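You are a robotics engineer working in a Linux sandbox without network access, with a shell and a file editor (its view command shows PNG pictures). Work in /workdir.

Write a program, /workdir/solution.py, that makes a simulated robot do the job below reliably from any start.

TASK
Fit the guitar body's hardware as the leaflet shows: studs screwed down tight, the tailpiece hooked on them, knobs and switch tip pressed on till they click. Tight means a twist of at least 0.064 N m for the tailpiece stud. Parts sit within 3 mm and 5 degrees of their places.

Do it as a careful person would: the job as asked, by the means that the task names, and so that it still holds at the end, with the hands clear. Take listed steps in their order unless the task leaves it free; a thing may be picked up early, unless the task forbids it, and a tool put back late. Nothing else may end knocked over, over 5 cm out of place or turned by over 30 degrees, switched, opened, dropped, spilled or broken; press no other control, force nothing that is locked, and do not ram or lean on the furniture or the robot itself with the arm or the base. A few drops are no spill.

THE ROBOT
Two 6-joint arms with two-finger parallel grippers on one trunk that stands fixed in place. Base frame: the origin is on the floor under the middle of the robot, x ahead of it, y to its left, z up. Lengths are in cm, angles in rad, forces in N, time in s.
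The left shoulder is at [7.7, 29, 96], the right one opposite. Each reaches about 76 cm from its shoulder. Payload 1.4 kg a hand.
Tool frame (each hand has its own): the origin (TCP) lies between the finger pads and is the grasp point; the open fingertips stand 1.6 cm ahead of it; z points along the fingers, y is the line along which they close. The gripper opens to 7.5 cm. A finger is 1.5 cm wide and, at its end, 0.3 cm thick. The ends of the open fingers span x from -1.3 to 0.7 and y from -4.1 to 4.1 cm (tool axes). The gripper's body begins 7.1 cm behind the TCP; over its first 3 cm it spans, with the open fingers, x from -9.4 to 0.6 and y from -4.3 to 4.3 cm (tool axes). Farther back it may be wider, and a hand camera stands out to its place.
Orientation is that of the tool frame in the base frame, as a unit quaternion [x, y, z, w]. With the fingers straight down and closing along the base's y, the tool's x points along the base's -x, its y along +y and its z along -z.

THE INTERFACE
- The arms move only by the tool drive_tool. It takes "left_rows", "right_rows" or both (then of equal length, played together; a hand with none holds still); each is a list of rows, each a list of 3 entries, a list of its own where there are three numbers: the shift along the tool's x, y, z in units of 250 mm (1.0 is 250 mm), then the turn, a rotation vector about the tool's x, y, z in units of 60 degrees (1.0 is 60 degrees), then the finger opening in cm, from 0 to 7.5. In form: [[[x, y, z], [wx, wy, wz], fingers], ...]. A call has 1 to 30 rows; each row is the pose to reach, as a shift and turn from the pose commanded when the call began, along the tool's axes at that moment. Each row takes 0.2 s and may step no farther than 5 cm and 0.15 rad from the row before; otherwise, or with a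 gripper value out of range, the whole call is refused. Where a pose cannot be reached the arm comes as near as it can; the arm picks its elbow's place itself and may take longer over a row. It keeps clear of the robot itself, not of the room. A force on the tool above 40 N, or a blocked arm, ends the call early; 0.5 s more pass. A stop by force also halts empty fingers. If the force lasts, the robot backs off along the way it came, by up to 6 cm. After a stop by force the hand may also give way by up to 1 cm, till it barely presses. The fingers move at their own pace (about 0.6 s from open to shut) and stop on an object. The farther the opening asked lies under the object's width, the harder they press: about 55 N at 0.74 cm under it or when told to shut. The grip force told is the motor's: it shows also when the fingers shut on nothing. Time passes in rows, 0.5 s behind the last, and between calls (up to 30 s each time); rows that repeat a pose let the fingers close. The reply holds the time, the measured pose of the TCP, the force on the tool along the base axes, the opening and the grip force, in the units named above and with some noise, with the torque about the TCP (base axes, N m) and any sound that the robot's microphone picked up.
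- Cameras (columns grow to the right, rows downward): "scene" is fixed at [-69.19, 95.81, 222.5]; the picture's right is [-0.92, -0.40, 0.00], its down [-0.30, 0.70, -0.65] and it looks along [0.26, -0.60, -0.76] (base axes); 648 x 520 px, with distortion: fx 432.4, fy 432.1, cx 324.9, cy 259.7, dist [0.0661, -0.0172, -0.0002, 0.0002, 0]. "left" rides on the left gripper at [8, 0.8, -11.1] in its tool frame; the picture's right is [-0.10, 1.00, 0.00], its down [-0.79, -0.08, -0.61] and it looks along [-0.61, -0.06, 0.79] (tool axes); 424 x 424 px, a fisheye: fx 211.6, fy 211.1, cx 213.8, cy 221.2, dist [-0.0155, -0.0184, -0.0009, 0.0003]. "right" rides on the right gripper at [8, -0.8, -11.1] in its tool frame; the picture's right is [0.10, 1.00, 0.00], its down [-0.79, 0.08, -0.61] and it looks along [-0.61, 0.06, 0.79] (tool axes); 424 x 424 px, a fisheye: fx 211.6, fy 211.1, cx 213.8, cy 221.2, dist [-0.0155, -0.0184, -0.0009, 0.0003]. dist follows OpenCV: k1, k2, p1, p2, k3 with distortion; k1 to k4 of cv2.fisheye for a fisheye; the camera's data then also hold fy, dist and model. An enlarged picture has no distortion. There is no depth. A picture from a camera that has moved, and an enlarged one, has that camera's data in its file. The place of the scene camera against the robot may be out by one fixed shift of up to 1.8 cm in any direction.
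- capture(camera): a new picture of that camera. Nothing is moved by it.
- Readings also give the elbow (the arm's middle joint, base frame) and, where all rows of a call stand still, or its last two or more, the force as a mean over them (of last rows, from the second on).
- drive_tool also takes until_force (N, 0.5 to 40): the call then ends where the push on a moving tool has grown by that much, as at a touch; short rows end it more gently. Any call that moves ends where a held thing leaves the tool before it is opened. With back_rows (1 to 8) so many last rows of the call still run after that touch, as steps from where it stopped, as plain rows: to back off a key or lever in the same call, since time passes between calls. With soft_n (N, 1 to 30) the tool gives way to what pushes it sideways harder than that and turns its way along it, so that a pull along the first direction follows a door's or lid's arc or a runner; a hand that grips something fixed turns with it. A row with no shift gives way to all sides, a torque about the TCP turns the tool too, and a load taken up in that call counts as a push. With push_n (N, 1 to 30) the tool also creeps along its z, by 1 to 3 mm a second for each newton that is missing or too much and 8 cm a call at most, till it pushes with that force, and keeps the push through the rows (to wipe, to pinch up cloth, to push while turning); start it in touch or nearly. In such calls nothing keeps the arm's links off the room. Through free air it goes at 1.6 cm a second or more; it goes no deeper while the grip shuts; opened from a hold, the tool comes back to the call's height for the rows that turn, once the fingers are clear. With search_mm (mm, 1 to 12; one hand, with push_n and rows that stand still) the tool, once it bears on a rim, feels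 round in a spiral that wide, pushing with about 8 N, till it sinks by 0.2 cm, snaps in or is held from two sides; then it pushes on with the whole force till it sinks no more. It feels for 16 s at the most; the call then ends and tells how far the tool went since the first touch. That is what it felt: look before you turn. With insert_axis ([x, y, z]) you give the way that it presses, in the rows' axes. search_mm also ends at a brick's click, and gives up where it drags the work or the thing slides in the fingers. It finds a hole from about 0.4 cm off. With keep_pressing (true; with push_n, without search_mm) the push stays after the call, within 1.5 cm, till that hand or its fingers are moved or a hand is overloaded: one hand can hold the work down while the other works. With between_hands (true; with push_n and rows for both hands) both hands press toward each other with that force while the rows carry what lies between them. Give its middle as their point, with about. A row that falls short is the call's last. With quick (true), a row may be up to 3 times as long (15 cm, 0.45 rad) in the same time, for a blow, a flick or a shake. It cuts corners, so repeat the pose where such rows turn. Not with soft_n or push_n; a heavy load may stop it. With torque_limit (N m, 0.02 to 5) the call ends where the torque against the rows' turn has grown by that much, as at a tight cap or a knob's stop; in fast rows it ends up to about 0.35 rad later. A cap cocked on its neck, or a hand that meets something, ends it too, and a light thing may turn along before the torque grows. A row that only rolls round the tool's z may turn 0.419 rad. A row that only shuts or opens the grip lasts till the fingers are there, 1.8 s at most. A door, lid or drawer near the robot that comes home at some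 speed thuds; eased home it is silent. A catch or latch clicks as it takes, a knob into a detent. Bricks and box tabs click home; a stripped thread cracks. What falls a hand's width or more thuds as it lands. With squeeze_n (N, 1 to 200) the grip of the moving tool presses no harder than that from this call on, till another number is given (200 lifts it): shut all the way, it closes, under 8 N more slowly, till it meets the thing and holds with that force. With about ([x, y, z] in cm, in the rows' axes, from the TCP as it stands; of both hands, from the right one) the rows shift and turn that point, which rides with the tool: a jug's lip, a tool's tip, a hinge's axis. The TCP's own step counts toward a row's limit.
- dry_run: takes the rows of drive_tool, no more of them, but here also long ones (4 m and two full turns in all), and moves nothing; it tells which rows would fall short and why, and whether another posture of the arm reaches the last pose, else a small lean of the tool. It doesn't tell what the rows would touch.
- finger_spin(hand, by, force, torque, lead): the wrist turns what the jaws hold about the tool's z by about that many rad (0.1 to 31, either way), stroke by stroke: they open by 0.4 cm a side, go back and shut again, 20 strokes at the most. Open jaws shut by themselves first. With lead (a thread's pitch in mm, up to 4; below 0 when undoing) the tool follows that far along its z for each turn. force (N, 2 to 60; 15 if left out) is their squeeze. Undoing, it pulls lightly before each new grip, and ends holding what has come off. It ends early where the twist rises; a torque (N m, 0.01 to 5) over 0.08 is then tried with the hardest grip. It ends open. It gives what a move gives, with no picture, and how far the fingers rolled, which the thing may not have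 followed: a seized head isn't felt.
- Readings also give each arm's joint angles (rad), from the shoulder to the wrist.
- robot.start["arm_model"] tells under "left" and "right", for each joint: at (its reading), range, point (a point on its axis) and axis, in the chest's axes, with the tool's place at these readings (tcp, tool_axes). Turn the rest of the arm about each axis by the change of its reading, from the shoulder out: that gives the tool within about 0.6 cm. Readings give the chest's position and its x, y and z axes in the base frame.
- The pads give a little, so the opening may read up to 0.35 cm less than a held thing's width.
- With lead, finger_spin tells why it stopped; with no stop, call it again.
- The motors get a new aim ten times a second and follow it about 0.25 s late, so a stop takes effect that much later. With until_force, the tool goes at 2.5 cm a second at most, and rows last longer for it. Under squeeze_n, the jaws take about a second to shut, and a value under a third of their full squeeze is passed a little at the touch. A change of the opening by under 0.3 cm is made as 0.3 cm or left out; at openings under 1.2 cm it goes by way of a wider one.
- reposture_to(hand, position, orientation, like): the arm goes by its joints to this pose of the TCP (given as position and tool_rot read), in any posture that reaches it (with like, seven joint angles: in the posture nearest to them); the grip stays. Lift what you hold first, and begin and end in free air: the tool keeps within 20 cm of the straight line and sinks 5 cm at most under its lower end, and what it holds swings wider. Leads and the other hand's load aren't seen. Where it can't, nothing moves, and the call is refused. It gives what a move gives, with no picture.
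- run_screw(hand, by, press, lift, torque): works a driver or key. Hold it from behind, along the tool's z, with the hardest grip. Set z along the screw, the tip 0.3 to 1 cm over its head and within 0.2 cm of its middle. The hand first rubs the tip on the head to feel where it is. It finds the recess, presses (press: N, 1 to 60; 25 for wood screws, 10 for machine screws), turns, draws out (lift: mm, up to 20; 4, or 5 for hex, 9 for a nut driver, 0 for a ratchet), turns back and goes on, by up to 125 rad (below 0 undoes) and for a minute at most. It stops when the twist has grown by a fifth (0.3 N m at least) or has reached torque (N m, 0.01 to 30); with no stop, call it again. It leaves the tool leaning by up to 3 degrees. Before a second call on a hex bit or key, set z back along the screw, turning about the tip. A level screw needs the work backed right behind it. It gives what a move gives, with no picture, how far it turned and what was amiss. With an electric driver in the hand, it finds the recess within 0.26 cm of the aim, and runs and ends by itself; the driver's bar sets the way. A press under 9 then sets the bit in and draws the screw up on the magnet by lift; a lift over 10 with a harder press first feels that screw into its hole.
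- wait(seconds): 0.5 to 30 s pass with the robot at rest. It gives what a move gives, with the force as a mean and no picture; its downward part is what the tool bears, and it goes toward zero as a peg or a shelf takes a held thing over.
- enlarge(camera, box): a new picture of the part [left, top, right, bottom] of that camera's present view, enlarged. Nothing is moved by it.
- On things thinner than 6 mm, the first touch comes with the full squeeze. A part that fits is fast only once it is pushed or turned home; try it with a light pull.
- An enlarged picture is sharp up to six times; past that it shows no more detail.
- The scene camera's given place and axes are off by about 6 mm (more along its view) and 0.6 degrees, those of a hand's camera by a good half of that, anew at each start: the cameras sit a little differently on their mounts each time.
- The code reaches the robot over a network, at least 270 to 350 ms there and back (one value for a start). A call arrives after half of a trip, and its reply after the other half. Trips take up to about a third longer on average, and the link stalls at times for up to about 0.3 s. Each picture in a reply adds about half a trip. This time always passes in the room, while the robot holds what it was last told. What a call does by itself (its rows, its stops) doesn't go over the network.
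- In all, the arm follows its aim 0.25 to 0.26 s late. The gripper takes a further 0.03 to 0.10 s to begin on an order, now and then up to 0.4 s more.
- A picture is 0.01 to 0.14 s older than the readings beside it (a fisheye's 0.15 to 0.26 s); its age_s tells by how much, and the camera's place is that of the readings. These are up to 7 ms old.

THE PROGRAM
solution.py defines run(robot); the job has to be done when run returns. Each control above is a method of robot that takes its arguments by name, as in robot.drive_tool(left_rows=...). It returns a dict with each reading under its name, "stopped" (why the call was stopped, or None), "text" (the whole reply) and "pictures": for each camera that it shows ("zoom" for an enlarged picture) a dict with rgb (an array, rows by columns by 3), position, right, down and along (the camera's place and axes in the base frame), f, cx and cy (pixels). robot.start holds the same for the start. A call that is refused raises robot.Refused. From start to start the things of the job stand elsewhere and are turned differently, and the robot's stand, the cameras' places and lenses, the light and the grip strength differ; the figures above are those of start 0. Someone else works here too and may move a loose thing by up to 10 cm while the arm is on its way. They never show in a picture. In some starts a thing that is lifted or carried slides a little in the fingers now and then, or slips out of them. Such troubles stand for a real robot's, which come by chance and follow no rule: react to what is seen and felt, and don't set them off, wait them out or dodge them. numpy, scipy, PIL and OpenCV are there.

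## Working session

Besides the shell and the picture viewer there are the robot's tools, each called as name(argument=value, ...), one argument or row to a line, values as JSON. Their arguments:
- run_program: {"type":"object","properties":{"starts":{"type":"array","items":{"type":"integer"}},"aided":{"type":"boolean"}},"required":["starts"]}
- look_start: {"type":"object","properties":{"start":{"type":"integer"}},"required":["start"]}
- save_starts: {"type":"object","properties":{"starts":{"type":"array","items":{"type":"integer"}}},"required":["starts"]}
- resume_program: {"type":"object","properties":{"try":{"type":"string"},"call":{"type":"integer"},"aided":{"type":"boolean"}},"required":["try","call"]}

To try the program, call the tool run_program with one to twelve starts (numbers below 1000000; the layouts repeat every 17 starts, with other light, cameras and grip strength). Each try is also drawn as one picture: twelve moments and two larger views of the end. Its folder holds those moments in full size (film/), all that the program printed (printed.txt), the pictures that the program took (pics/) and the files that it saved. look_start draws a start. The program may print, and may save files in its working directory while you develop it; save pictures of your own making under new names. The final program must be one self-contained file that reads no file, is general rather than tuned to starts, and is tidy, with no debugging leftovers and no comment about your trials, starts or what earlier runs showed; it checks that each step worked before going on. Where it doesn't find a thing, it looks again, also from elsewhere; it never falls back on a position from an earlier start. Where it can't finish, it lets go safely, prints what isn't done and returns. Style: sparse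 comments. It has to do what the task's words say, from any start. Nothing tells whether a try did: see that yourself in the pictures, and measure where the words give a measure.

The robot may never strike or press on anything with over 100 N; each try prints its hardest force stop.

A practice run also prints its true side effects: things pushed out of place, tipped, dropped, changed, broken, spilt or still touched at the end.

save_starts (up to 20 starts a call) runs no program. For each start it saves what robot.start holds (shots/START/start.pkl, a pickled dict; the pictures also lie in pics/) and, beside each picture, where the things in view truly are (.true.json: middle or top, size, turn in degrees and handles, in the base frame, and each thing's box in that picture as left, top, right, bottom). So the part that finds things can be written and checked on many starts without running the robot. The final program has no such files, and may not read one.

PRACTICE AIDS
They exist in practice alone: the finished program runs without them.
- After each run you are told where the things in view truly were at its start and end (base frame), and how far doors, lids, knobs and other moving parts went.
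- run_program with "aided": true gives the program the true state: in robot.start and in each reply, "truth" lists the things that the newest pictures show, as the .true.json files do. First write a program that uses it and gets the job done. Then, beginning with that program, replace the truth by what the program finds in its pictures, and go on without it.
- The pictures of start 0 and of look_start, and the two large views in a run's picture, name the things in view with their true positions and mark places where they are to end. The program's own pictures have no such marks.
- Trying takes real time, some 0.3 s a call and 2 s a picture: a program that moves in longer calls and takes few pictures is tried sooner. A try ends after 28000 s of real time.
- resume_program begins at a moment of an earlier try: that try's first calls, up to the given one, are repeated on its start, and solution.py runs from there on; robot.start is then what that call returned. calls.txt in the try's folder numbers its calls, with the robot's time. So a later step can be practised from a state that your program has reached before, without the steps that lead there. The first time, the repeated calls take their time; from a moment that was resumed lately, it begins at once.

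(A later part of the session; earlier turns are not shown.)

```bash
cd /workdir; wc -l src/*.py; cat src/a_geom.py src/b_shape.py src/c_body.py
```

```text
  106 src/a_geom.py
  128 src/b_shape.py
   61 src/c_body.py
  163 src/d_shot.py
  145 src/e_chain.py
  206 src/f_arm.py
   24 src/g_sight.py
  119 src/h_parts.py
  113 src/i_relief.py
  172 src/j_bench.py
  169 src/k_find.py
  115 src/l_plan.py
  279 src/m_work.py
  120 src/n_job.py
 1920 total
"""Fits the hardware of a guitar body with two soft arms and their hand cameras.

Everything is planned in the body's frame (cm): z is up and zero on the body's top face,
y runs from the neck to the tail.
"""
import copy
from contextlib import suppress

import cv2
import numpy as np
from scipy.interpolate import CubicSpline
from scipy.spatial.transform import Rotation

inv, norm = np.linalg.inv, np.linalg.norm
X, Y, Z = np.eye(3)
DOWN = np.diag([-1.0, 1.0, -1.0])


class Trouble(Exception):
    """A step went wrong and may be tried again."""


class Hopeless(Exception):
    """A step can't be done."""


# ---------------------------------------------------------------- geometry

def rot(v):
    return cv2.Rodrigues(np.asarray(v, float))[0]


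def turn(axis, degrees):
    a, K = np.radians(degrees)[..., None, None], np.cross(np.eye(3), axis)
    return np.eye(3) + np.sin(a) * K + (1 - np.cos(a)) * K @ K


def log(R):
    return Rotation.from_matrix(R).as_rotvec()


def unit(v):
    v = np.asarray(v, float)
    return v / np.maximum(norm(v, axis=-1, keepdims=True), 1e-12)


def pose(p=(0, 0, 0), R=np.eye(3)):
    T = np.zeros(np.broadcast_shapes(np.shape(p)[:-1], R.shape[:-2]) + (4, 4))
    T[..., :3, :3], T[..., :3, 3], T[..., 3, 3] = R, p, 1
    return T


def raised(T, height):
    return pose(np.multiply.outer(height, Z)) @ T


def apply(T, P):
    return np.asarray(P, float) @ T[:3, :3].T + T[:3, 3]


def placed(T, points):
    """The same points under each of many poses."""
    return points @ np.swapaxes(T[..., :3, :3], -1, -2) + T[..., None, :3, 3]


def moved(T, x, pivot=None):
    """T shifted by x[:3] and turned by x[3:] about the pivot, both in outer axes."""
    c = T[:3, 3] if pivot is None else pivot
    R = rot(x[3:])
    return pose(c + R @ (T[:3, 3] - c) + x[:3], R @ T[:3, :3])


def gap(A, B):
    """The shift and turn that take pose A to pose B."""
    return np.r_[B[:3, 3] - A[:3, 3], log(B[:3, :3] @ A[:3, :3].T)]


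def swing(a, b):
    """The smallest rotation that takes direction a to direction b."""
    c = np.cross(a, b)
    if norm(c) < 1e-9:
        return np.eye(3) if np.dot(a, b) > 0 else rot(np.pi * unit(np.cross(a, [1, 2, 3])))
    return rot(unit(c) * np.arctan2(norm(c), np.dot(a, b)))


def angle(a, b):
    return np.degrees(np.arccos(np.clip((unit(a) * unit(b)).sum(-1), -1, 1)))


def heading(v):
    return np.degrees(np.arctan2(v[1], v[0]))


def level(degrees):
    return turn(Z, degrees) @ X


def grid(low, high, step, z):
    x, y = np.meshgrid(np.arange(low[0], high[0], step), np.arange(low[1], high[1], step), indexing='ij')
    return np.stack([x, y, np.full_like(x, z, float)], -1)


def combinations(*values):
    return [v.ravel() for v in np.meshgrid(*values, indexing='ij')]


# ---------------------------------------------------------------- shapes
# edges(eye) gives the visible edge samples of a shape as an array of (point, tangent, outward).

def ring(r, z, n):
    a = (np.arange(n) + 0.5) * 2 * np.pi / n
    out = np.c_[np.cos(a), np.sin(a), 0 * a]
    return np.stack([r * out + z * Z, np.cross(Z, out), out], 1)


def stroke(a, b, out, step):
    a, b = np.asarray(a, float), np.asarray(b, float)
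    n = max(1, round(norm(b - a) / step))
    points = a + (b - a) * ((np.arange(n) + 0.5) / n)[:, None]
    return np.stack([points, np.tile(unit(b - a), (n, 1)), np.tile(out, (n, 1))], 1)


def loop(corners, z, step):
    """Samples along a polygon that runs anticlockwise."""
    c = np.c_[corners, np.full(len(corners), z)]
    return np.vstack([stroke(a, b, unit(np.cross(b - a, Z)), step) for a, b in zip(c, np.roll(c, -1, 0))])


def rounded(length, width, r, n=4):
    a = np.concatenate([(k + np.linspace(0, 1, n + 1 if r else 1)) * np.pi / 2 for k in range(4)])
    centres = np.repeat([[1, 1], [-1, 1], [-1, -1], [1, -1]], len(a) // 4, 0) * [length / 2 - r, width / 2 - r]
    points = centres + r * np.c_[np.cos(a), np.sin(a)]
    return points[norm(points - np.roll(points, 1, 0), axis=1) > 1e-6]


class Solid:
    def unhidden(self, samples, eye):
        steps = np.geomspace(0.03, self.span, 24)[:, None]
        points = samples[:, None, 0] + unit(eye - samples[:, 0])[:, None] * steps
        return samples[~self.inside(points).any(1)]

    def edges(self, eye):
        return self.unhidden(self.all_edges(eye), eye)


class Lathe(Solid):
    """A solid of revolution about z; the profile is a list of (radius, z) with rising z."""

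    def __init__(self, profile, rims, step=0.12):
        self.r, self.z = np.array(profile, float).T
        self.step = step
        self.rims = np.vstack([ring(r, z, max(8, round(2 * np.pi * r / step))) for r, z in rims])
        self.rims[:, 2] += np.sign(self.rims[:, :1, 2] - self.z.mean()) * Z
        self.span = np.hypot(2 * self.r.max(), np.ptp(self.z))
        self.points = np.vstack([ring(r, z, 16)[:, 0] for r, z in profile])

    def inside(self, P):
        return (norm(P[..., :2], axis=-1) < np.interp(P[..., 2], self.z, self.r, 0, 0) - 0.005)

    def all_edges(self, eye):
        found = [self.rims]
        for r0, z0, r1, z1 in zip(self.r, self.z, self.r[1:], self.z[1:]):
            if z1 - z0 > 0.08:
                cos = (r0 + (r1 - r0) / (z1 - z0) * (eye[2] - z0)) / (norm(eye[:2]) + 1e-9)
                for side in (-1, 1) if abs(cos) < 0.95 else ():
                    out = level(heading(eye) + side * np.degrees(np.arccos(cos)))
                    found.append(stroke(r0 * out + z0 * Z, r1 * out + z1 * Z, out, self.step))
        return np.vstack(found)


class Prism(Solid):
    """A convex polygon drawn up from z0 to z1."""

    def __init__(self, corners, z0, z1, step=0.3, foot=True):
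        corners = np.asarray(corners, float)
        self.z0, self.z1 = z0, z1
        self.rims = np.vstack([loop(corners, z, step) + [[0, 0, 0], [0, 0, 0], [0, 0, up]]
                               for z, up in ((z1, 1), (z0, -1))[:1 + foot]])
        self.corners, self.step = corners, step
        self.normals = unit((np.roll(corners, -1, 0) - corners) @ [[0, -1], [1, 0]])
        self.limits = (self.normals * corners).sum(1)
        self.points = np.vstack([np.c_[corners, np.full(len(corners), z)] for z in (z0, z1)])
        self.span = norm(np.ptp(self.points, axis=0))

    def inside(self, P):
        within = (P[..., :2] @ self.normals.T < self.limits - 0.005).all(-1)
        return within & (P[..., 2] > self.z0 + 0.005) & (P[..., 2] < self.z1 - 0.005)

    def all_edges(self, eye):
        front = self.normals @ eye[:2] > self.limits
        sides = [stroke(np.r_[self.corners[i], self.z0], np.r_[self.corners[i], self.z1],
                        np.r_[self.normals[i] + self.normals[i - 1], 0], self.step)
                 for i in np.flatnonzero(front != np.roll(front, 1))]
        return np.vstack([self.rims] + sides)


class Group(Solid):
    def __init__(self, *solids, marks=np.zeros((0, 3, 3))):
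        self.solids, self.marks = solids, marks
        self.points = np.vstack([s.points for s in solids])
        self.span = norm(np.ptp(self.points, axis=0))

    def inside(self, P):
        return np.any([s.inside(P) for s in self.solids], 0)

    def all_edges(self, eye):
        return np.vstack([s.all_edges(eye) for s in self.solids] + [self.marks])


class Placed(Solid):
    def __init__(self, solid, T):
        self.solid, self.T, self.back = solid, T, inv(T)
        self.points, self.span = apply(T, solid.points), solid.span

    def inside(self, P):
        return self.solid.inside(apply(self.back, P))

    def all_edges(self, eye):
        return carried(self.T, self.solid.all_edges(apply(self.back, eye)))


def block(low, high, step=0.15):
    centre, size = np.add(low, high) / 2, np.abs(np.subtract(high, low))
    return Prism(rounded(size[0], size[1], 0) + centre[:2], low[2], high[2], step)


def carried(T, samples):
    return samples @ T[:3, :3].T + [T[:3, 3], [0, 0, 0], [0, 0, 0]]


def shifted(samples, at):
    return samples + [np.r_[at, 0][:3], [0, 0, 0], [0, 0, 0]]


# ---------------------------------------------------------------- the guitar body

TABLE, MAT, RAILS = -4.4, -4.2, -2.1
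CAVITIES = np.array([[0, -9.22], [0, -0.40]])
POSTS = np.array([[-3.715, 4.216], [3.715, 4.216]])
BUSHINGS = np.array([[4.113, 8.828], [-4.113, 8.828]])
POTS = np.array([[-9.233, 2.205], [-11.236, 7.42], [-9.625, 12.83]])
SWITCH = np.array([-9.018, -12.536])
OUTLINE = np.array([
#OUTLINE#
])

POST = Lathe([(0.79, 0.45), (0.79, 0.7), (0.2, 0.7), (0.2, 1.49), (0.1, 1.64)], [(0.79, 0.7), (0.1, 1.64)], 0.25)
BUSHING = Lathe([(0.625, 0), (0.625, 0.12)], [(0.625, 0.12), (0.42, 0.12)], 0.2)
POT = Group(Prism(ring(0.72, 0, 6)[:, 0, :2] @ turn(Z, 30)[:2, :2], 0, 0.31, 0.25, foot=False),
            Lathe([(0.295, 0.31), (0.295, 1.26), (0.207, 1.43)], [(0.207, 1.43)], 0.2))
LEVER = Lathe([(0.8, 0), (0.8, 0.18), (0.5, 0.18), (0.5, 0.76), (0.18, 0.76), (0.18, 1.76), (0.1, 1.91)],
              [(0.8, 0.18), (0.5, 0.76)], 0.2)


class Body:
    def __init__(self):
        curve = CubicSpline(np.arange(len(OUTLINE)), np.c_[OUTLINE, np.zeros(len(OUTLINE))])
        t = np.arange(0, len(OUTLINE) - 1, 0.25)
        self.rim, self.along = curve(t), unit(curve(t, 1))
        self.out = np.cross(self.along, Z)
        self.fittings = [(at, shape) for places, shape in
                         ((POSTS, POST), (BUSHINGS, BUSHING), (POTS, POT), ([SWITCH], LEVER)) for at in places]
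        self.cavities = [shifted(loop(rounded(8.71, 3.6, 0.72, 2), 0, 0.5), at) * [[1], [1], [-1]] for at in CAVITIES]
        self.mat = loop(rounded(32, 40, 0), MAT, 1.2)
        self.plan = np.zeros((400, 480), np.uint8)
        cv2.fillPoly(self.plan, [np.round(self.rim[:, 1::-1] * 10 + [240, 200]).astype(np.int32)], 1)
        x, y = np.mgrid[-20:20:0.1, -24:24:0.1]
        hollow = (abs(x) < 4.4) & (y < 1.5) & (abs(y - CAVITIES[:, 1].mean()) > 2.6)
        self.inland = cv2.distanceTransform(self.plan * ~hollow, cv2.DIST_L2, 5) / 10

    def flat(self, P):
        """How far points are from the edge of the top face and from its hollows."""
        i = np.clip(np.round(P[..., :2] * 10 + [200, 240]).astype(int), 0, [399, 479])
        return self.inland[i[..., 0], i[..., 1]]

    def covers(self, P):
        i = np.clip(np.round(P[..., :2] * 10 + [200, 240]).astype(int), 0, [399, 479])
        return self.plan[i[..., 0], i[..., 1]] > 0

    def outline(self, eye, radius=0.45):
        """The skyline of the rounded top edge, where the wall faces away from the eye."""
        view = self.rim - radius * (self.out + Z) - eye
        away = (view * self.out).sum(1)
        normal = unit(self.out * -view[:, 2:] + Z * away[:, None])
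        samples = np.stack([view + eye + radius * normal, self.along, normal], 1)
        return samples[(away > 0.5) & ~self.covers(self.rim + unit(view * [1, 1, 0]) * 1.5)]

    def edges(self, eye):
        toward = eye - self.mat[:, 0]
        rise = np.linspace(0.3, -MAT + 0.6, 6)[:, None, None] / toward[:, 2:]
        mat = self.mat[~self.covers(self.mat[:, 0] + toward * rise).any(0)]
        fittings = [shifted(shape.edges(eye - np.r_[at, 0]), at) for at, shape in self.fittings]
        return np.vstack([self.outline(eye), mat] + self.cavities + fittings)
```

```bash
cd /workdir; cat src/d_shot.py src/e_chain.py src/f_arm.py
```

```text
# ---------------------------------------------------------------- pictures

def sample(image, u):
    u = np.asarray(u, np.float32)
    flat = u.reshape(-1, 2)
    flat = np.pad(flat, ((0, -len(flat) % 256 or 256), (0, 0))).reshape(-1, 256, 2)
    values = cv2.remap(image, flat, None, cv2.INTER_LINEAR, borderMode=cv2.BORDER_REPLICATE)
    return values.reshape((-1,) + image.shape[2:])[:u.size // 2].reshape(u.shape[:-1] + image.shape[2:])


class Shot:
    """A picture and the pose T of the camera that took it."""

    def __init__(self, picture, T):
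        self.T = T
        self.k = np.array(picture['dist']) if picture.get('model') == 'fisheye' else None
        self.f = np.array([picture['f'], picture.get('fy', picture['f'])])
        self.c = np.array([picture['cx'], picture['cy']]) - (0 if self.k is None else 0.5)
        self.rgb = cv2.GaussianBlur(picture['rgb'].astype(np.float32), (0, 0), 0.8)
        self.size = np.array(self.rgb.shape[1::-1])
        self.seen = np.zeros(self.rgb.shape[:2], np.float32)
        self.seen[3:-3, 3:-3] = 1
        if self.k is not None:
            self.seen *= norm(self.pixels() - self.c, axis=-1) < 0.93 * self.f[0]

    @property
    def eye(self):
        return self.T[:3, 3]

    def pixels(self):
        return np.stack(np.meshgrid(np.arange(self.size[0]), np.arange(self.size[1])), -1)

    def project(self, P):
        C = (np.asarray(P, float) - self.eye) @ self.T[:3, :3]
        if self.k is None:
            return C[..., :2] / np.maximum(C[..., 2:], 0.05) * self.f + self.c
        r = norm(C[..., :2], axis=-1, keepdims=True) + 1e-9
        t = np.minimum(np.arctan2(r, C[..., 2:]), 1.6)
        return C[..., :2] / r * t * np.polyval(np.r_[self.k[::-1], 1], t * t) * self.f + self.c

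    def ray(self, u):
        x = (np.asarray(u, float) - self.c) / self.f
        r = t = norm(x, axis=-1, keepdims=True) + 1e-9
        if self.k is None:
            t = np.arctan(r)
        else:
            for _ in range(6):
                t = np.minimum(r / np.polyval(np.r_[self.k[::-1], 1], t * t), 1.6)
        return np.concatenate([x / r * np.sin(t), np.cos(t)], -1) @ self.T[:3, :3].T

    def on_level(self, u, z):
        d = self.ray(u)
        return self.eye + d * (z - self.eye[2]) / np.minimum(d[..., 2:], -0.02)

    def scale(self, P):
        """Pixels per cm at a point."""
        across = unit(np.cross(P - self.eye, self.T[:3, 1]))
        return norm(self.project(P + 0.01 * across) - self.project(P), axis=-1) * 100

    def shows(self, P):
        return sample(self.seen, self.project(P)) > 0.99

    def block(self, points, margin=2):
        """Marks the convex hull of some points as hidden."""
        points = np.asarray(points, float)
        if self.k is not None:
            step = np.linspace(0, 1, 5)[:, None, None, None]
            few = points[::1 + len(points) // 24]
            points = np.vstack([points, (few * step + few[:, None] * (1 - step)).reshape(-1, 3)])
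        points = points[(points - self.eye) @ self.T[:3, 2] > 0.5]
        if len(points) > 2:
            hull = cv2.convexHull(np.round(np.clip(self.project(points), -9000, 9000)).astype(np.int32))
            cv2.fillConvexPoly(self.seen, hull, 0)
            cv2.polylines(self.seen, [hull], True, 0, 2 * int(margin) + 1)

    def plan(self, P):
        """The logarithm of the colours, with the hues stressed, over a grid of points; and which of them show."""
        middle = P[len(P) // 2, len(P) // 2]
        u, blur = self.project(P), 0.4 * self.scale(middle) * norm(P[1, 0] - P[0, 0])
        colour = np.log(30 + sample(cv2.GaussianBlur(self.rgb, (0, 0), blur) if blur > 0.6 else self.rgb, u))
        return 2.5 * colour - 1.5 * colour.mean(-1, keepdims=True), sample(self.seen, u)

    def teal(self):
        r, g = self.rgb[..., 0], self.rgb[..., 1]
        return 250 * np.clip((g - r) / (g + r + 25), -0.02, 0.2)


def match(samples, shot, reach, channel=None):
    """Seeks an edge across each sample. With a channel, it must fall toward the outside."""
    P = samples[:, 0]
    u = shot.project(P)
    along = unit(shot.project(P + 0.01 * samples[:, 1]) - u)
    n = along[:, ::-1] * [1, -1]
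    n *= np.where((n * (shot.project(P + 0.01 * samples[:, 2]) - u)).sum(1) < 0, -1, 1)[:, None]
    offset = np.arange(-np.ceil(reach) - 1.5, np.ceil(reach) + 1.6, 0.5)
    line = u[:, None] + n[:, None] * offset[:, None]
    image = shot.rgb if channel is None else channel
    profile = sum(sample(image, line + k * along[:, None]) for k in (-1.2, 0, 1.2)) / 3
    rise = profile[:, 2:] - profile[:, :-2]
    if channel is None:
        strength = 100 * norm(rise, axis=2) / (40 + profile[:, 1:-1].mean(2))
    else:
        strength = -rise
    a, b, c, offset = strength[:, :-2], strength[:, 1:-1], strength[:, 2:], offset[2:-2]
    clear = sample(shot.seen, line[:, 2:-2]) > 0.99
    peak = (b >= a) & (b > c) & (b > 3.5) & clear
    score = peak * np.sqrt(np.clip(b, 0, 25)) * np.exp(-0.5 * (offset / (0.7 * reach)) ** 2)
    i, k = np.arange(len(u)), score.argmax(1)
    a, b, c = a[i, k], b[i, k], c[i, k]
    shift = offset[k] + np.clip(0.25 * (a - c) / np.minimum(a - 2 * b + c, -1e-6), -0.25, 0.25)
    return u + n * shift[:, None], n, (score[i, k] > 0) * np.minimum(b / 10, 1)


class Fit:
    """Moves a shape's pose T until its edges lie on those of the pictures.

    The prior is a covariance (or six deviations) of the shift and of the turn about the pivot.
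    """

    def __init__(self, shape, T, shots, prior, reaches, pivot=None, channel=None, mean=None):
        pivot = T[:3, 3] if pivot is None else pivot
        prior = np.asarray(prior, float)
        stiff = inv(np.diag(prior ** 2) if prior.ndim == 1 else prior)
        channels = [channel(shot) if channel else None for shot in shots]
        mean = T if mean is None else mean
        x, self.T = np.r_[apply(T @ inv(mean), pivot) - pivot, gap(mean, T)[3:]], T
        for reach in reaches:
            found = []
            for shot, image in zip(shots, channels):
                local = shape.edges(apply(inv(self.T), shot.eye))
                samples = carried(self.T, local)
                keep = shot.shows(samples[:, 0])
                if keep.sum() > 2:
                    px = np.clip(reach * np.median(shot.scale(samples[keep, 0])), 1.5, 45)
                    found.append((shot, local[keep, 0], max(px / 3, 0.6), *match(samples[keep], shot, px, image)))
            for _ in range(4):
                self.info, pull, self.hits = np.zeros((6, 6)), np.zeros(6), [np.zeros((0, 4))]
                for shot, local, sigma, u, n, weight in found:
                    P = apply(self.T, local)
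                    here = shot.project(P)
                    r = ((here - u) * n).sum(1)
                    G = ((shot.project(P + 0.01 * np.eye(3)[:, None]) - here) * n).sum(2).T * 100
                    J = np.c_[G, np.cross(P - pivot - x[:3], G)]
                    w = weight / (1 + (r / (1.5 * sigma)) ** 2) ** 2
                    self.hits.append(np.c_[w, P])
                    self.info += J.T * w @ J / sigma ** 2
                    pull += J.T @ (w * r) / sigma ** 2
                x = x - np.linalg.solve(self.info + stiff, pull + stiff @ x)
                self.T = moved(mean, x, pivot)
        self.x, self.hits = x, np.vstack(self.hits)
        self.support = self.hits[:, 0].sum() / max(len(self.hits), 12)

    def all_round(self, shot):
        """Like the support, but low unless edges were found on every side."""
        if len(self.hits) < 12:
            return 0
        u = shot.project(self.hits[:, 1:])
        u = np.linalg.svd(u - u.mean(0), full_matrices=False)[0]
        sector = np.round(np.arctan2(*u.T) * 4 / np.pi).astype(int) % 8
        shares = (np.bincount(sector, self.hits[:, 0], 8) + 0.2) / (np.bincount(sector, minlength=8) + 1)
        return np.exp(np.log(shares + 0.02).mean())


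# ---------------------------------------------------------------- kinematics

JOINTS = [0, 1, 3, 4, 5, 6]


def lever(r):
    """Carries a shift and turn over to a point that lies r farther on."""
    M = np.eye(6)
    M[:3, 3:] = np.cross(np.eye(3), r).T
    return M


def frame(columns, p=(0, 0, 0)):
    return pose(p, Rotation.from_matrix(np.array(columns, float).T).as_matrix())


class Chain:
    """An arm as the robot itself reckons it."""

    MASSES = np.array([1.47, 0.98, 0.47, 0.4, 0.7])

    def __init__(self, model, chest):
        self.zero, self.range = np.array(model['at'])[JOINTS], np.array(model['range'])[JOINTS]
        self.points, self.axes = np.array(model['point'])[JOINTS] + chest, unit(model['axis'])[JOINTS]
        self.home = frame(model['tool_axes'], np.array(model['tcp']) + chest)

    def forward(self, q):
        """The tool's pose, its Jacobian and the torques of gravity."""
        R, t, axes, points = np.eye(3), np.zeros(3), np.zeros((6, 3)), np.zeros((6, 3))
        for i in range(6):
            axes[i], points[i] = R @ self.axes[i], R @ self.points[i] + t
            R = R @ rot(self.axes[i] * (q[i] - self.zero[i]))
            t = points[i] - R @ self.points[i]
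        T = pose(t, R) @ self.home
        centres = np.vstack([(points[1:-1] + points[2:]) / 2, points[5] + T[:3, :3] @ [1, 0, 3]])
        moments = np.cumsum((self.MASSES[:, None] * centres)[::-1], 0)[::-1]
        moments -= np.cumsum(self.MASSES[::-1])[::-1, None] * points[1:]
        gravity = np.r_[0, 0.0981 * (axes[1:, 1] * moments[:, 0] - axes[1:, 0] * moments[:, 1])]
        return T, np.vstack([np.cross(axes, T[:3, 3] - points).T, axes.T]), gravity

    def tool(self, q):
        T = np.eye(4)
        for i in range(6):
            R = turn(self.axes[i], np.degrees(q[..., i] - self.zero[i]))
            T = T @ pose(self.points[i] - R @ self.points[i], R)
        return T @ self.home

    def apart(self, q, points):
        """How far the hand is from the robot's own shelf and the foot of this arm."""
        P = placed(self.tool(q), points)
        shelf = norm(np.maximum(abs(P - [0, 0, 82]) - [15.3, 40.6, 2.5], 0), axis=-1)
        foot = np.hypot(norm(P[..., :2] - self.points[0, :2], axis=-1), np.maximum(abs(P[..., 2] - 90) - 8, 0)) - 4
        return np.minimum(shelf, foot).min(-1)

    def postures(self, T):
        """Elbow-up joint angles for many poses at once; one out of reach gets a straight elbow."""
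        x, z = T[..., :3, 0], T[..., :3, 2]
        wrist = T[..., :3, 3] - 4.4 * x - 16.63 * z - np.r_[self.points[0, :2], self.points[1, 2]]
        out, hand = unit(wrist * [1, 1, 0]), self.axes[0, 2]
        side = np.cross(Z, out)
        pitch = np.arctan2((z * out).sum(-1), z[..., 2]) % (2 * np.pi)
        r, h = (wrist * out).sum(-1) - 2 - 7.4 * np.sin(pitch), wrist[..., 2] - 7.4 * np.cos(pitch)
        bend = np.arccos(np.clip((r * r + h * h - 26.4 ** 2 - 25.22 ** 2) / (2 * 26.4 * 25.22), -1, 1))
        shoulder = np.arctan2(r, h) - np.arctan2(25.22 * np.sin(bend), 26.4 + 25.22 * np.cos(bend))
        elbow, ahead = bend + 0.24, out * np.cos(pitch)[..., None] - Z * np.sin(pitch)[..., None]
        return np.stack([hand * np.arctan2(out[..., 1], out[..., 0]), shoulder, elbow, pitch - shoulder - elbow,
                         np.arccos(np.clip(hand * (z * side).sum(-1), -1, 1)),
                         -hand * np.arctan2((T[..., :3, 1] * ahead).sum(-1), (x * ahead).sum(-1))], -1)

    def room(self, q):
        """How far the joints are from their limits and the elbow from being straight."""
        return np.minimum(np.minimum(q - self.range[:, 0], self.range[:, 1] - q).min(-1), 0.4 * (q[..., 2] - 0.45))


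class Calibration:
    """Learns from sightings of the body where the tool truly is at given joint readings.

    Unknown are the arm's base, its joints' offsets, their sag and backlash, and the tool's seat.
    """

    MEAN = np.r_[np.zeros(18), -0.002, -0.001, -0.0003, -0.0008, -0.001, -0.0008, np.zeros(6)]
    SPREAD = np.r_[3, 3, 0.8, 0.015, 0.015, 0.04, [0.04] * 6, 1e-6, 0.002, 0.004, 0.015, 0.02, 1e-6,
                   [0.001] * 6, [0.15] * 3, [0.008] * 3]
    NOISE = np.diag(np.r_[[0.05] * 3, [0.002] * 3] ** 2)

    def __init__(self, chain, base):
        self.chain = chain
        self.restart(base)

    def restart(self, base):
        self.base, self.x, self.cov, self.sightings = base, self.MEAN.copy(), np.diag(self.SPREAD ** 2), []
        self.bias, self.bias_at = np.zeros(6), np.zeros(6)

    def model(self, q, way):
        x, gravity = self.x, self.chain.forward(q)[2]
        T, J, _ = self.chain.forward(q + x[6:12] + x[12:18] * gravity + x[18:24] * way)
        shoulder = apply(self.base, self.chain.points[1])
        base = moved(self.base, x[:6], shoulder)
        T = base @ T @ pose(x[24:27], rot(x[27:]))
        J = np.kron(np.eye(2), base[:3, :3]) @ J
        return T, J, np.hstack([lever(T[:3, 3] - shoulder - x[:3]), J, J * gravity, J * way, np.kron(np.eye(2), T[:3, :3])])

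    def predict(self, q, way):
        """The model, with what it missed at the latest sighting if that was near."""
        T, J, _ = self.model(q, way)
        return moved(T, self.bias * np.exp(-(norm(q - self.bias_at) / 0.6) ** 2)), J

    def doubt(self, q, way):
        H = self.model(q, way)[2]
        return H @ self.cov @ H.T + 4 * self.NOISE

    def learn(self, q, way, T, info):
        weight = np.linalg.solve(np.eye(6) + info @ self.NOISE, info)
        self.sightings = [s for s in self.sightings if norm(s[0] - q) > 0.08][-50:] + [(q, way, T, weight)]
        for _ in range(3 if len(self.sightings) < 6 else 1):
            A, b = np.diag(self.SPREAD ** -2), (self.MEAN - self.x) / self.SPREAD ** 2
            for at, moving, seen, W in self.sightings:
                guess, _, H = self.model(at, moving)
                r = gap(guess, seen)
                trust = 1 / (1 + r @ W @ r / 30) if len(self.sightings) > 5 else 1
                A, b = A + trust * H.T @ W @ H, b + trust * H.T @ W @ r
            self.cov = inv(A)
            self.x = self.x + self.cov @ b
        self.bias, self.bias_at = self.NOISE @ weight @ gap(self.model(q, way)[0], T), q

    def solve(self, T, q, way=0):
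        for _ in range(25):
            guess, J = self.predict(q, way)
            step = np.linalg.lstsq(J, gap(guess, T), rcond=None)[0]
            q = q + step / max(1, abs(step).max() / 0.5)
            if abs(step).max() < 2e-5:
                return q
        return None

    def postures(self, T):
        base = moved(self.base, self.x[:6], apply(self.base, self.chain.points[1]))
        return self.chain.postures(inv(base) @ T) - self.x[6:12] - self.x[12:18] * [0, 10, 5, 1, 0, 0]

    def posture(self, T):
        q = self.solve(T, self.postures(T))
        if q is None or self.chain.room(q) < 0.02:
            raise Trouble('a pose is out of reach')
        return q


# ---------------------------------------------------------------- arms

SLACK = np.array([6, 25, 14, 13, 13, 13]) / 1000     # half of each joint's dead band
SAG = np.array([0, -4, -1, -1, 0, 0]) / 1000         # its middle
STIFFNESS = np.array([120, 120, 120, 10, 10, 10])    # N m / rad
SUBSETS = [np.flatnonzero([k >> j & 1 for j in range(6)]) for k in range(1, 64)]


class Fingers:
    """The outline of the fingertips in the tool frame."""

    def __init__(self, width):
        self.half = width / 2

    def edges(self, eye):
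        outer = np.vstack([stroke([0.62, 0.31, 1.3], [0.58, 0.72, -0.9], Y, 0.15),
                           stroke([0.59, 0.07, 1.57], [0.59, 0.25, 1.57], Z, 0.04)])
        inner = np.vstack([stroke([0.45, 0.014, 1.6], [-0.55, 0.014, 1.6], -Y, 0.2),
                           stroke([-1.1, 0.02, 1.15], [-3.4, 0.07, -1.9], -Y, 0.4)])
        return np.vstack([shifted(np.vstack([outer, inner]) if self.half - side * eye[1] > 0.5 else outer,
                                  [0, self.half]) * [1, side, 1] for side in (-1, 1)])

    def points(self):
        """Points all over the hand, its camera and the wrist."""
        z = np.array([1.7, 1.3, 0.9, 0.45, 0, -0.6, -1.2, -2, -2.8, -3.6, -4.4, -5.2, -6])
        back, thick = np.interp(z, [-7.1, -1.2, 1.7], [-9.4, -3, -0.75]), np.interp(z, [-6, -1.2, 1.7], [1.6, 0.8, 0.3])
        finger = np.vstack([np.c_[x + 0 * z, self.half + y * thick, z] for x in (back, 0.65) for y in (0, 1)]
                           + [np.c_[x * back, self.half + thick, z][::2] for x in (0, 0.5)])
        body = [loop(rounded(10, width, 0) - [4.4, 0], z, step)[:, 0] for z, width, step in
                ((-7.1, 9, 1.2), (-10, 11, 1.5), (-14, 9, 4), (-19, 8, 4), (-26, 8, 4))]
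        camera = [(x, y, z) for x, z in ((4, -10.5), (7, -10), (8.5, -10.8), (9.8, -11.8), (10.5, -14))
                  for y in np.linspace(-2.5, 2.5, 5)]
        return np.vstack([finger, finger * [1, -1, 1], camera] + body)

    def hulls(self):
        levels = [(1.62, -0.8, 0.3), (-1.15, -3.0, 0.8), (-7.2, -9.4, 4.0)]
        rings = [np.array([(x, self.half + y, z) for x in (0.66, back) for y in (0, thick)]) for z, back, thick in levels]
        fingers = [np.vstack(rings[k:k + 2]) * [1, side, 1] for k in (0, 1) for side in (-1, 1)]
        return fingers + [np.array([(x, y, z) for x in (1.2, -9.4) for y in (-7, 7) for z in (-6.6, -16)])]


class Arm:
    def __init__(self, robot, side, base):
        self.robot, self.side, self.grip, self.held, self.heard = robot, side, 7.5, None, ''
        self.chain = Chain(robot.start['arm_model'][side], robot.start['chest position'])
        self.cal = Calibration(self.chain, base)
        self.q, self.way = np.array(robot.start[side + '_joint angles'])[JOINTS], np.zeros(6)
        self.read(robot.start)
        self.aim, self.edges, self.adrift = self.q.copy(), SAG + np.outer([-1, 1], SLACK), False
        self.lens = robot.start['pictures'][side]
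        self.mount = inv(self.chain.tool(self.q)) @ frame([self.lens[k] for k in ('right', 'down', 'along')],
                                                         self.lens['position'])

    def read(self, reply):
        q = np.array(reply[self.side + '_joint angles'])[JOINTS]
        T, J, _ = self.chain.forward(q)
        q += J[:3].T @ np.linalg.solve(J[:3] @ J[:3].T + 800 * np.eye(3), reply[self.side + '_position'] - T[:3, 3])
        self.q = q
        self.width, self.twist = reply[self.side + '_gripper_width'], reply[self.side + '_torque'][2]
        self.heard += str(reply.get('heard') or '')
        return reply

    @property
    def tool(self):
        return self.cal.predict(self.q, self.way)[0]

    @property
    def camera(self):
        return self.tool @ self.mount

    def send(self, aims, **options):
        """Commands a list of joint angles, in as many rows and calls as they need."""
        steps = [self.aim]
        for aim in aims:
            d = gap(self.chain.tool(steps[-1]), self.chain.tool(aim))
            count = max(norm(d[:3]) / 4.5, norm(d[3:]) / (0.42 if options.get('quick') else 0.135))
            steps += list(np.linspace(steps[-1], aim, int(count) + 2)[1:])
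        for first in range(1, len(steps), 30):
            origin = inv(self.chain.tool(self.aim))
            shifts = [origin @ self.chain.tool(aim) for aim in steps[first:first + 30]]
            rows = [[list(D[:3, 3] / 25), list(log(D[:3, :3]) * 3 / np.pi), self.grip] for D in shifts]
            reply = self.read(self.robot.drive_tool(**{self.side + '_rows': rows}, **options))
            self.aim = steps[first:first + 30][-1]
            if reply['stopped'] or 'out of reach' in reply['text']:
                self.aim, self.adrift = self.q.copy(), True
                if not reply['stopped']:
                    raise Trouble('the %s arm fell short' % self.side)
                break
        return reply

    def anchor(self):
        """Commands the aim outright, since after a stop the commanded pose is known only roughly."""
        T = self.chain.tool(self.aim)
        with suppress(self.robot.Refused):
            self.read(self.robot.reposture_to(hand=self.side, position=list(T[:3, 3]), like=list(np.insert(self.aim, 2, 0)),
                                              orientation=list(Rotation.from_matrix(T[:3, :3]).as_quat())))
            self.adrift = False

    def follow(self, path, hold=2, free=True, **options):
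        """Moves freely along joint angles, each joint led by its dead band, and eases off at the end."""
        start, last, way, aims = self.q, self.q, np.zeros(6), []
        for q in path:
            moving = abs(q - last) > 0.001
            turned = np.where(moving, np.sign(q - last), way)
            lead = np.where(turned > 0, self.edges[1], np.where(turned < 0, self.edges[0], self.aim - self.q))
            if (turned != way).any():
                aims.append(last + lead - turned * 0.3 * SLACK)
            way, last = turned, np.where(moving, q, last)
            aims.append(last + lead)
        self.way = np.where(way, way, self.way)
        reply = self.send(aims + aims[-1:] * hold + [aims[-1] - 0.5 * way * SLACK], **options)
        short = last - self.q
        if not free:
            return reply
        if reply['stopped'] or abs(short).max() > 0.06:
            self.send([self.q + np.clip(self.aim - self.q, *self.edges)])
            self.adrift = True
            raise Trouble('the %s arm was held up (%s)' % (self.side, reply['stopped']))
        stuck = abs(self.q - start) < 0.0008
        change = np.where(stuck, way * 0.002 + short * 0.4, short * 0.4)
        self.edges += np.array([way < 0, way > 0]) * np.clip(change, -0.005, 0.005)
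        self.edges = np.clip(self.edges, SAG + np.outer([-2, 0.1], SLACK), SAG + np.outer([-0.1, 2], SLACK))
        return reply

    def reach(self, T, near, way):
        q = self.cal.solve(T, near, way)
        if q is None or self.chain.room(q) < 0:
            raise Trouble('a pose is out of reach')
        return q

    def path(self, T, step=2.5):
        """Joint angles along a straight line."""
        here = self.tool
        d, path = gap(here, T), [self.q]
        for share in np.linspace(0, 1, int(max(norm(d[:3]), 28 * norm(d[3:])) / step) + 2)[1:]:
            q = self.reach(moved(here, share * d), path[-1], self.way)
            path.append(self.reach(moved(here, share * d), q, np.where(abs(q - self.q) > 0.004, np.sign(q - self.q), self.way)))
        return path[1:]

    def line(self, T, step=2.5, **options):
        return self.follow(self.path(T, step), **options)

    def settle(self, T, within, point=(0, 0, 0), tries=12):
        """Nudges the joints that help most, until a point of the tool is in place.

        within holds the errors allowed: along x, y, z in cm, and about them in degrees.
        """
        within = np.r_[within[:3], np.radians(within[3:])]
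        for _ in range(tries):
            here, J = self.cal.predict(self.q, self.way)
            scale = lever(here[:3, :3] @ point) / within[:, None]
            error, J = scale @ gap(here, T), scale @ J
            if norm(error) < 1:
                return True
            best = np.inf
            for joints in SUBSETS:
                A = J[:, joints]
                step = np.linalg.solve(A.T @ A + 100 * np.eye(len(joints)), A.T @ error)
                cost = norm(error - A @ step) ** 2 + norm(A * 0.0015) ** 2
                if cost < best and abs(step).min() > 0.0005:
                    best, change = cost, np.bincount(joints, step, 6)
            if best == np.inf:
                return True
            lash = -self.cal.x[18:24] * (np.sign(change) - self.way) * (change != 0)
            self.follow([self.q + np.sign(change) * np.maximum(abs(change + lash), 0.0011)], hold=1)
        return False

    def push(self, T, force, point):
        """Bears with a force on what holds a point of the tool near the pose T."""
        q = self.path(T)[-1]
        here, J = self.cal.predict(q, self.way)
        bend = (lever(here[:3, :3] @ point) @ J)[:3].T @ force / 100 / STIFFNESS
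        aim = q + SAG + bend + np.clip(3 * bend, -SLACK, SLACK)
        return self.send(list(np.linspace(self.aim, aim, 4)[1:]) + [aim] * 2)

    def relax(self):
        self.send(list(np.linspace(self.aim, self.q + SAG, 4)[1:]) + [self.q + SAG])

    def feel(self, T, within, point, tries=3):
        """Settles where something may be in the way, which must not be taken for the joints' friction."""
        edges = self.edges.copy()
        try:
            return self.settle(T, within, point, tries)
        finally:
            self.edges = edges

    def jaws(self, width, **options):
        self.grip = width
        return self.send([self.aim] * 3, **options)

    def picture(self, at=None, span=3.0, fingers=True):
        """The whole view, or the part of it that is span cm wide about a point."""
        if at is None:
            picture = self.robot.capture(camera=self.side)['pictures'][self.side]
        else:
            whole = Shot(self.lens, self.camera)
            half = np.clip(whole.scale(at) * span / 2, 12, 130)
            u = np.clip(whole.project(at), half, whole.size - half)
            box = [int(round(v)) for v in np.r_[u - half, u + half]]
            picture = self.robot.enlarge(camera=self.side, box=box)['pictures']['zoom']
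        shot = Shot(picture, self.camera)
        for hull in Fingers(self.width).hulls() if fingers else ():
            shot.block(apply(self.tool, hull), 3)
        return shot
```

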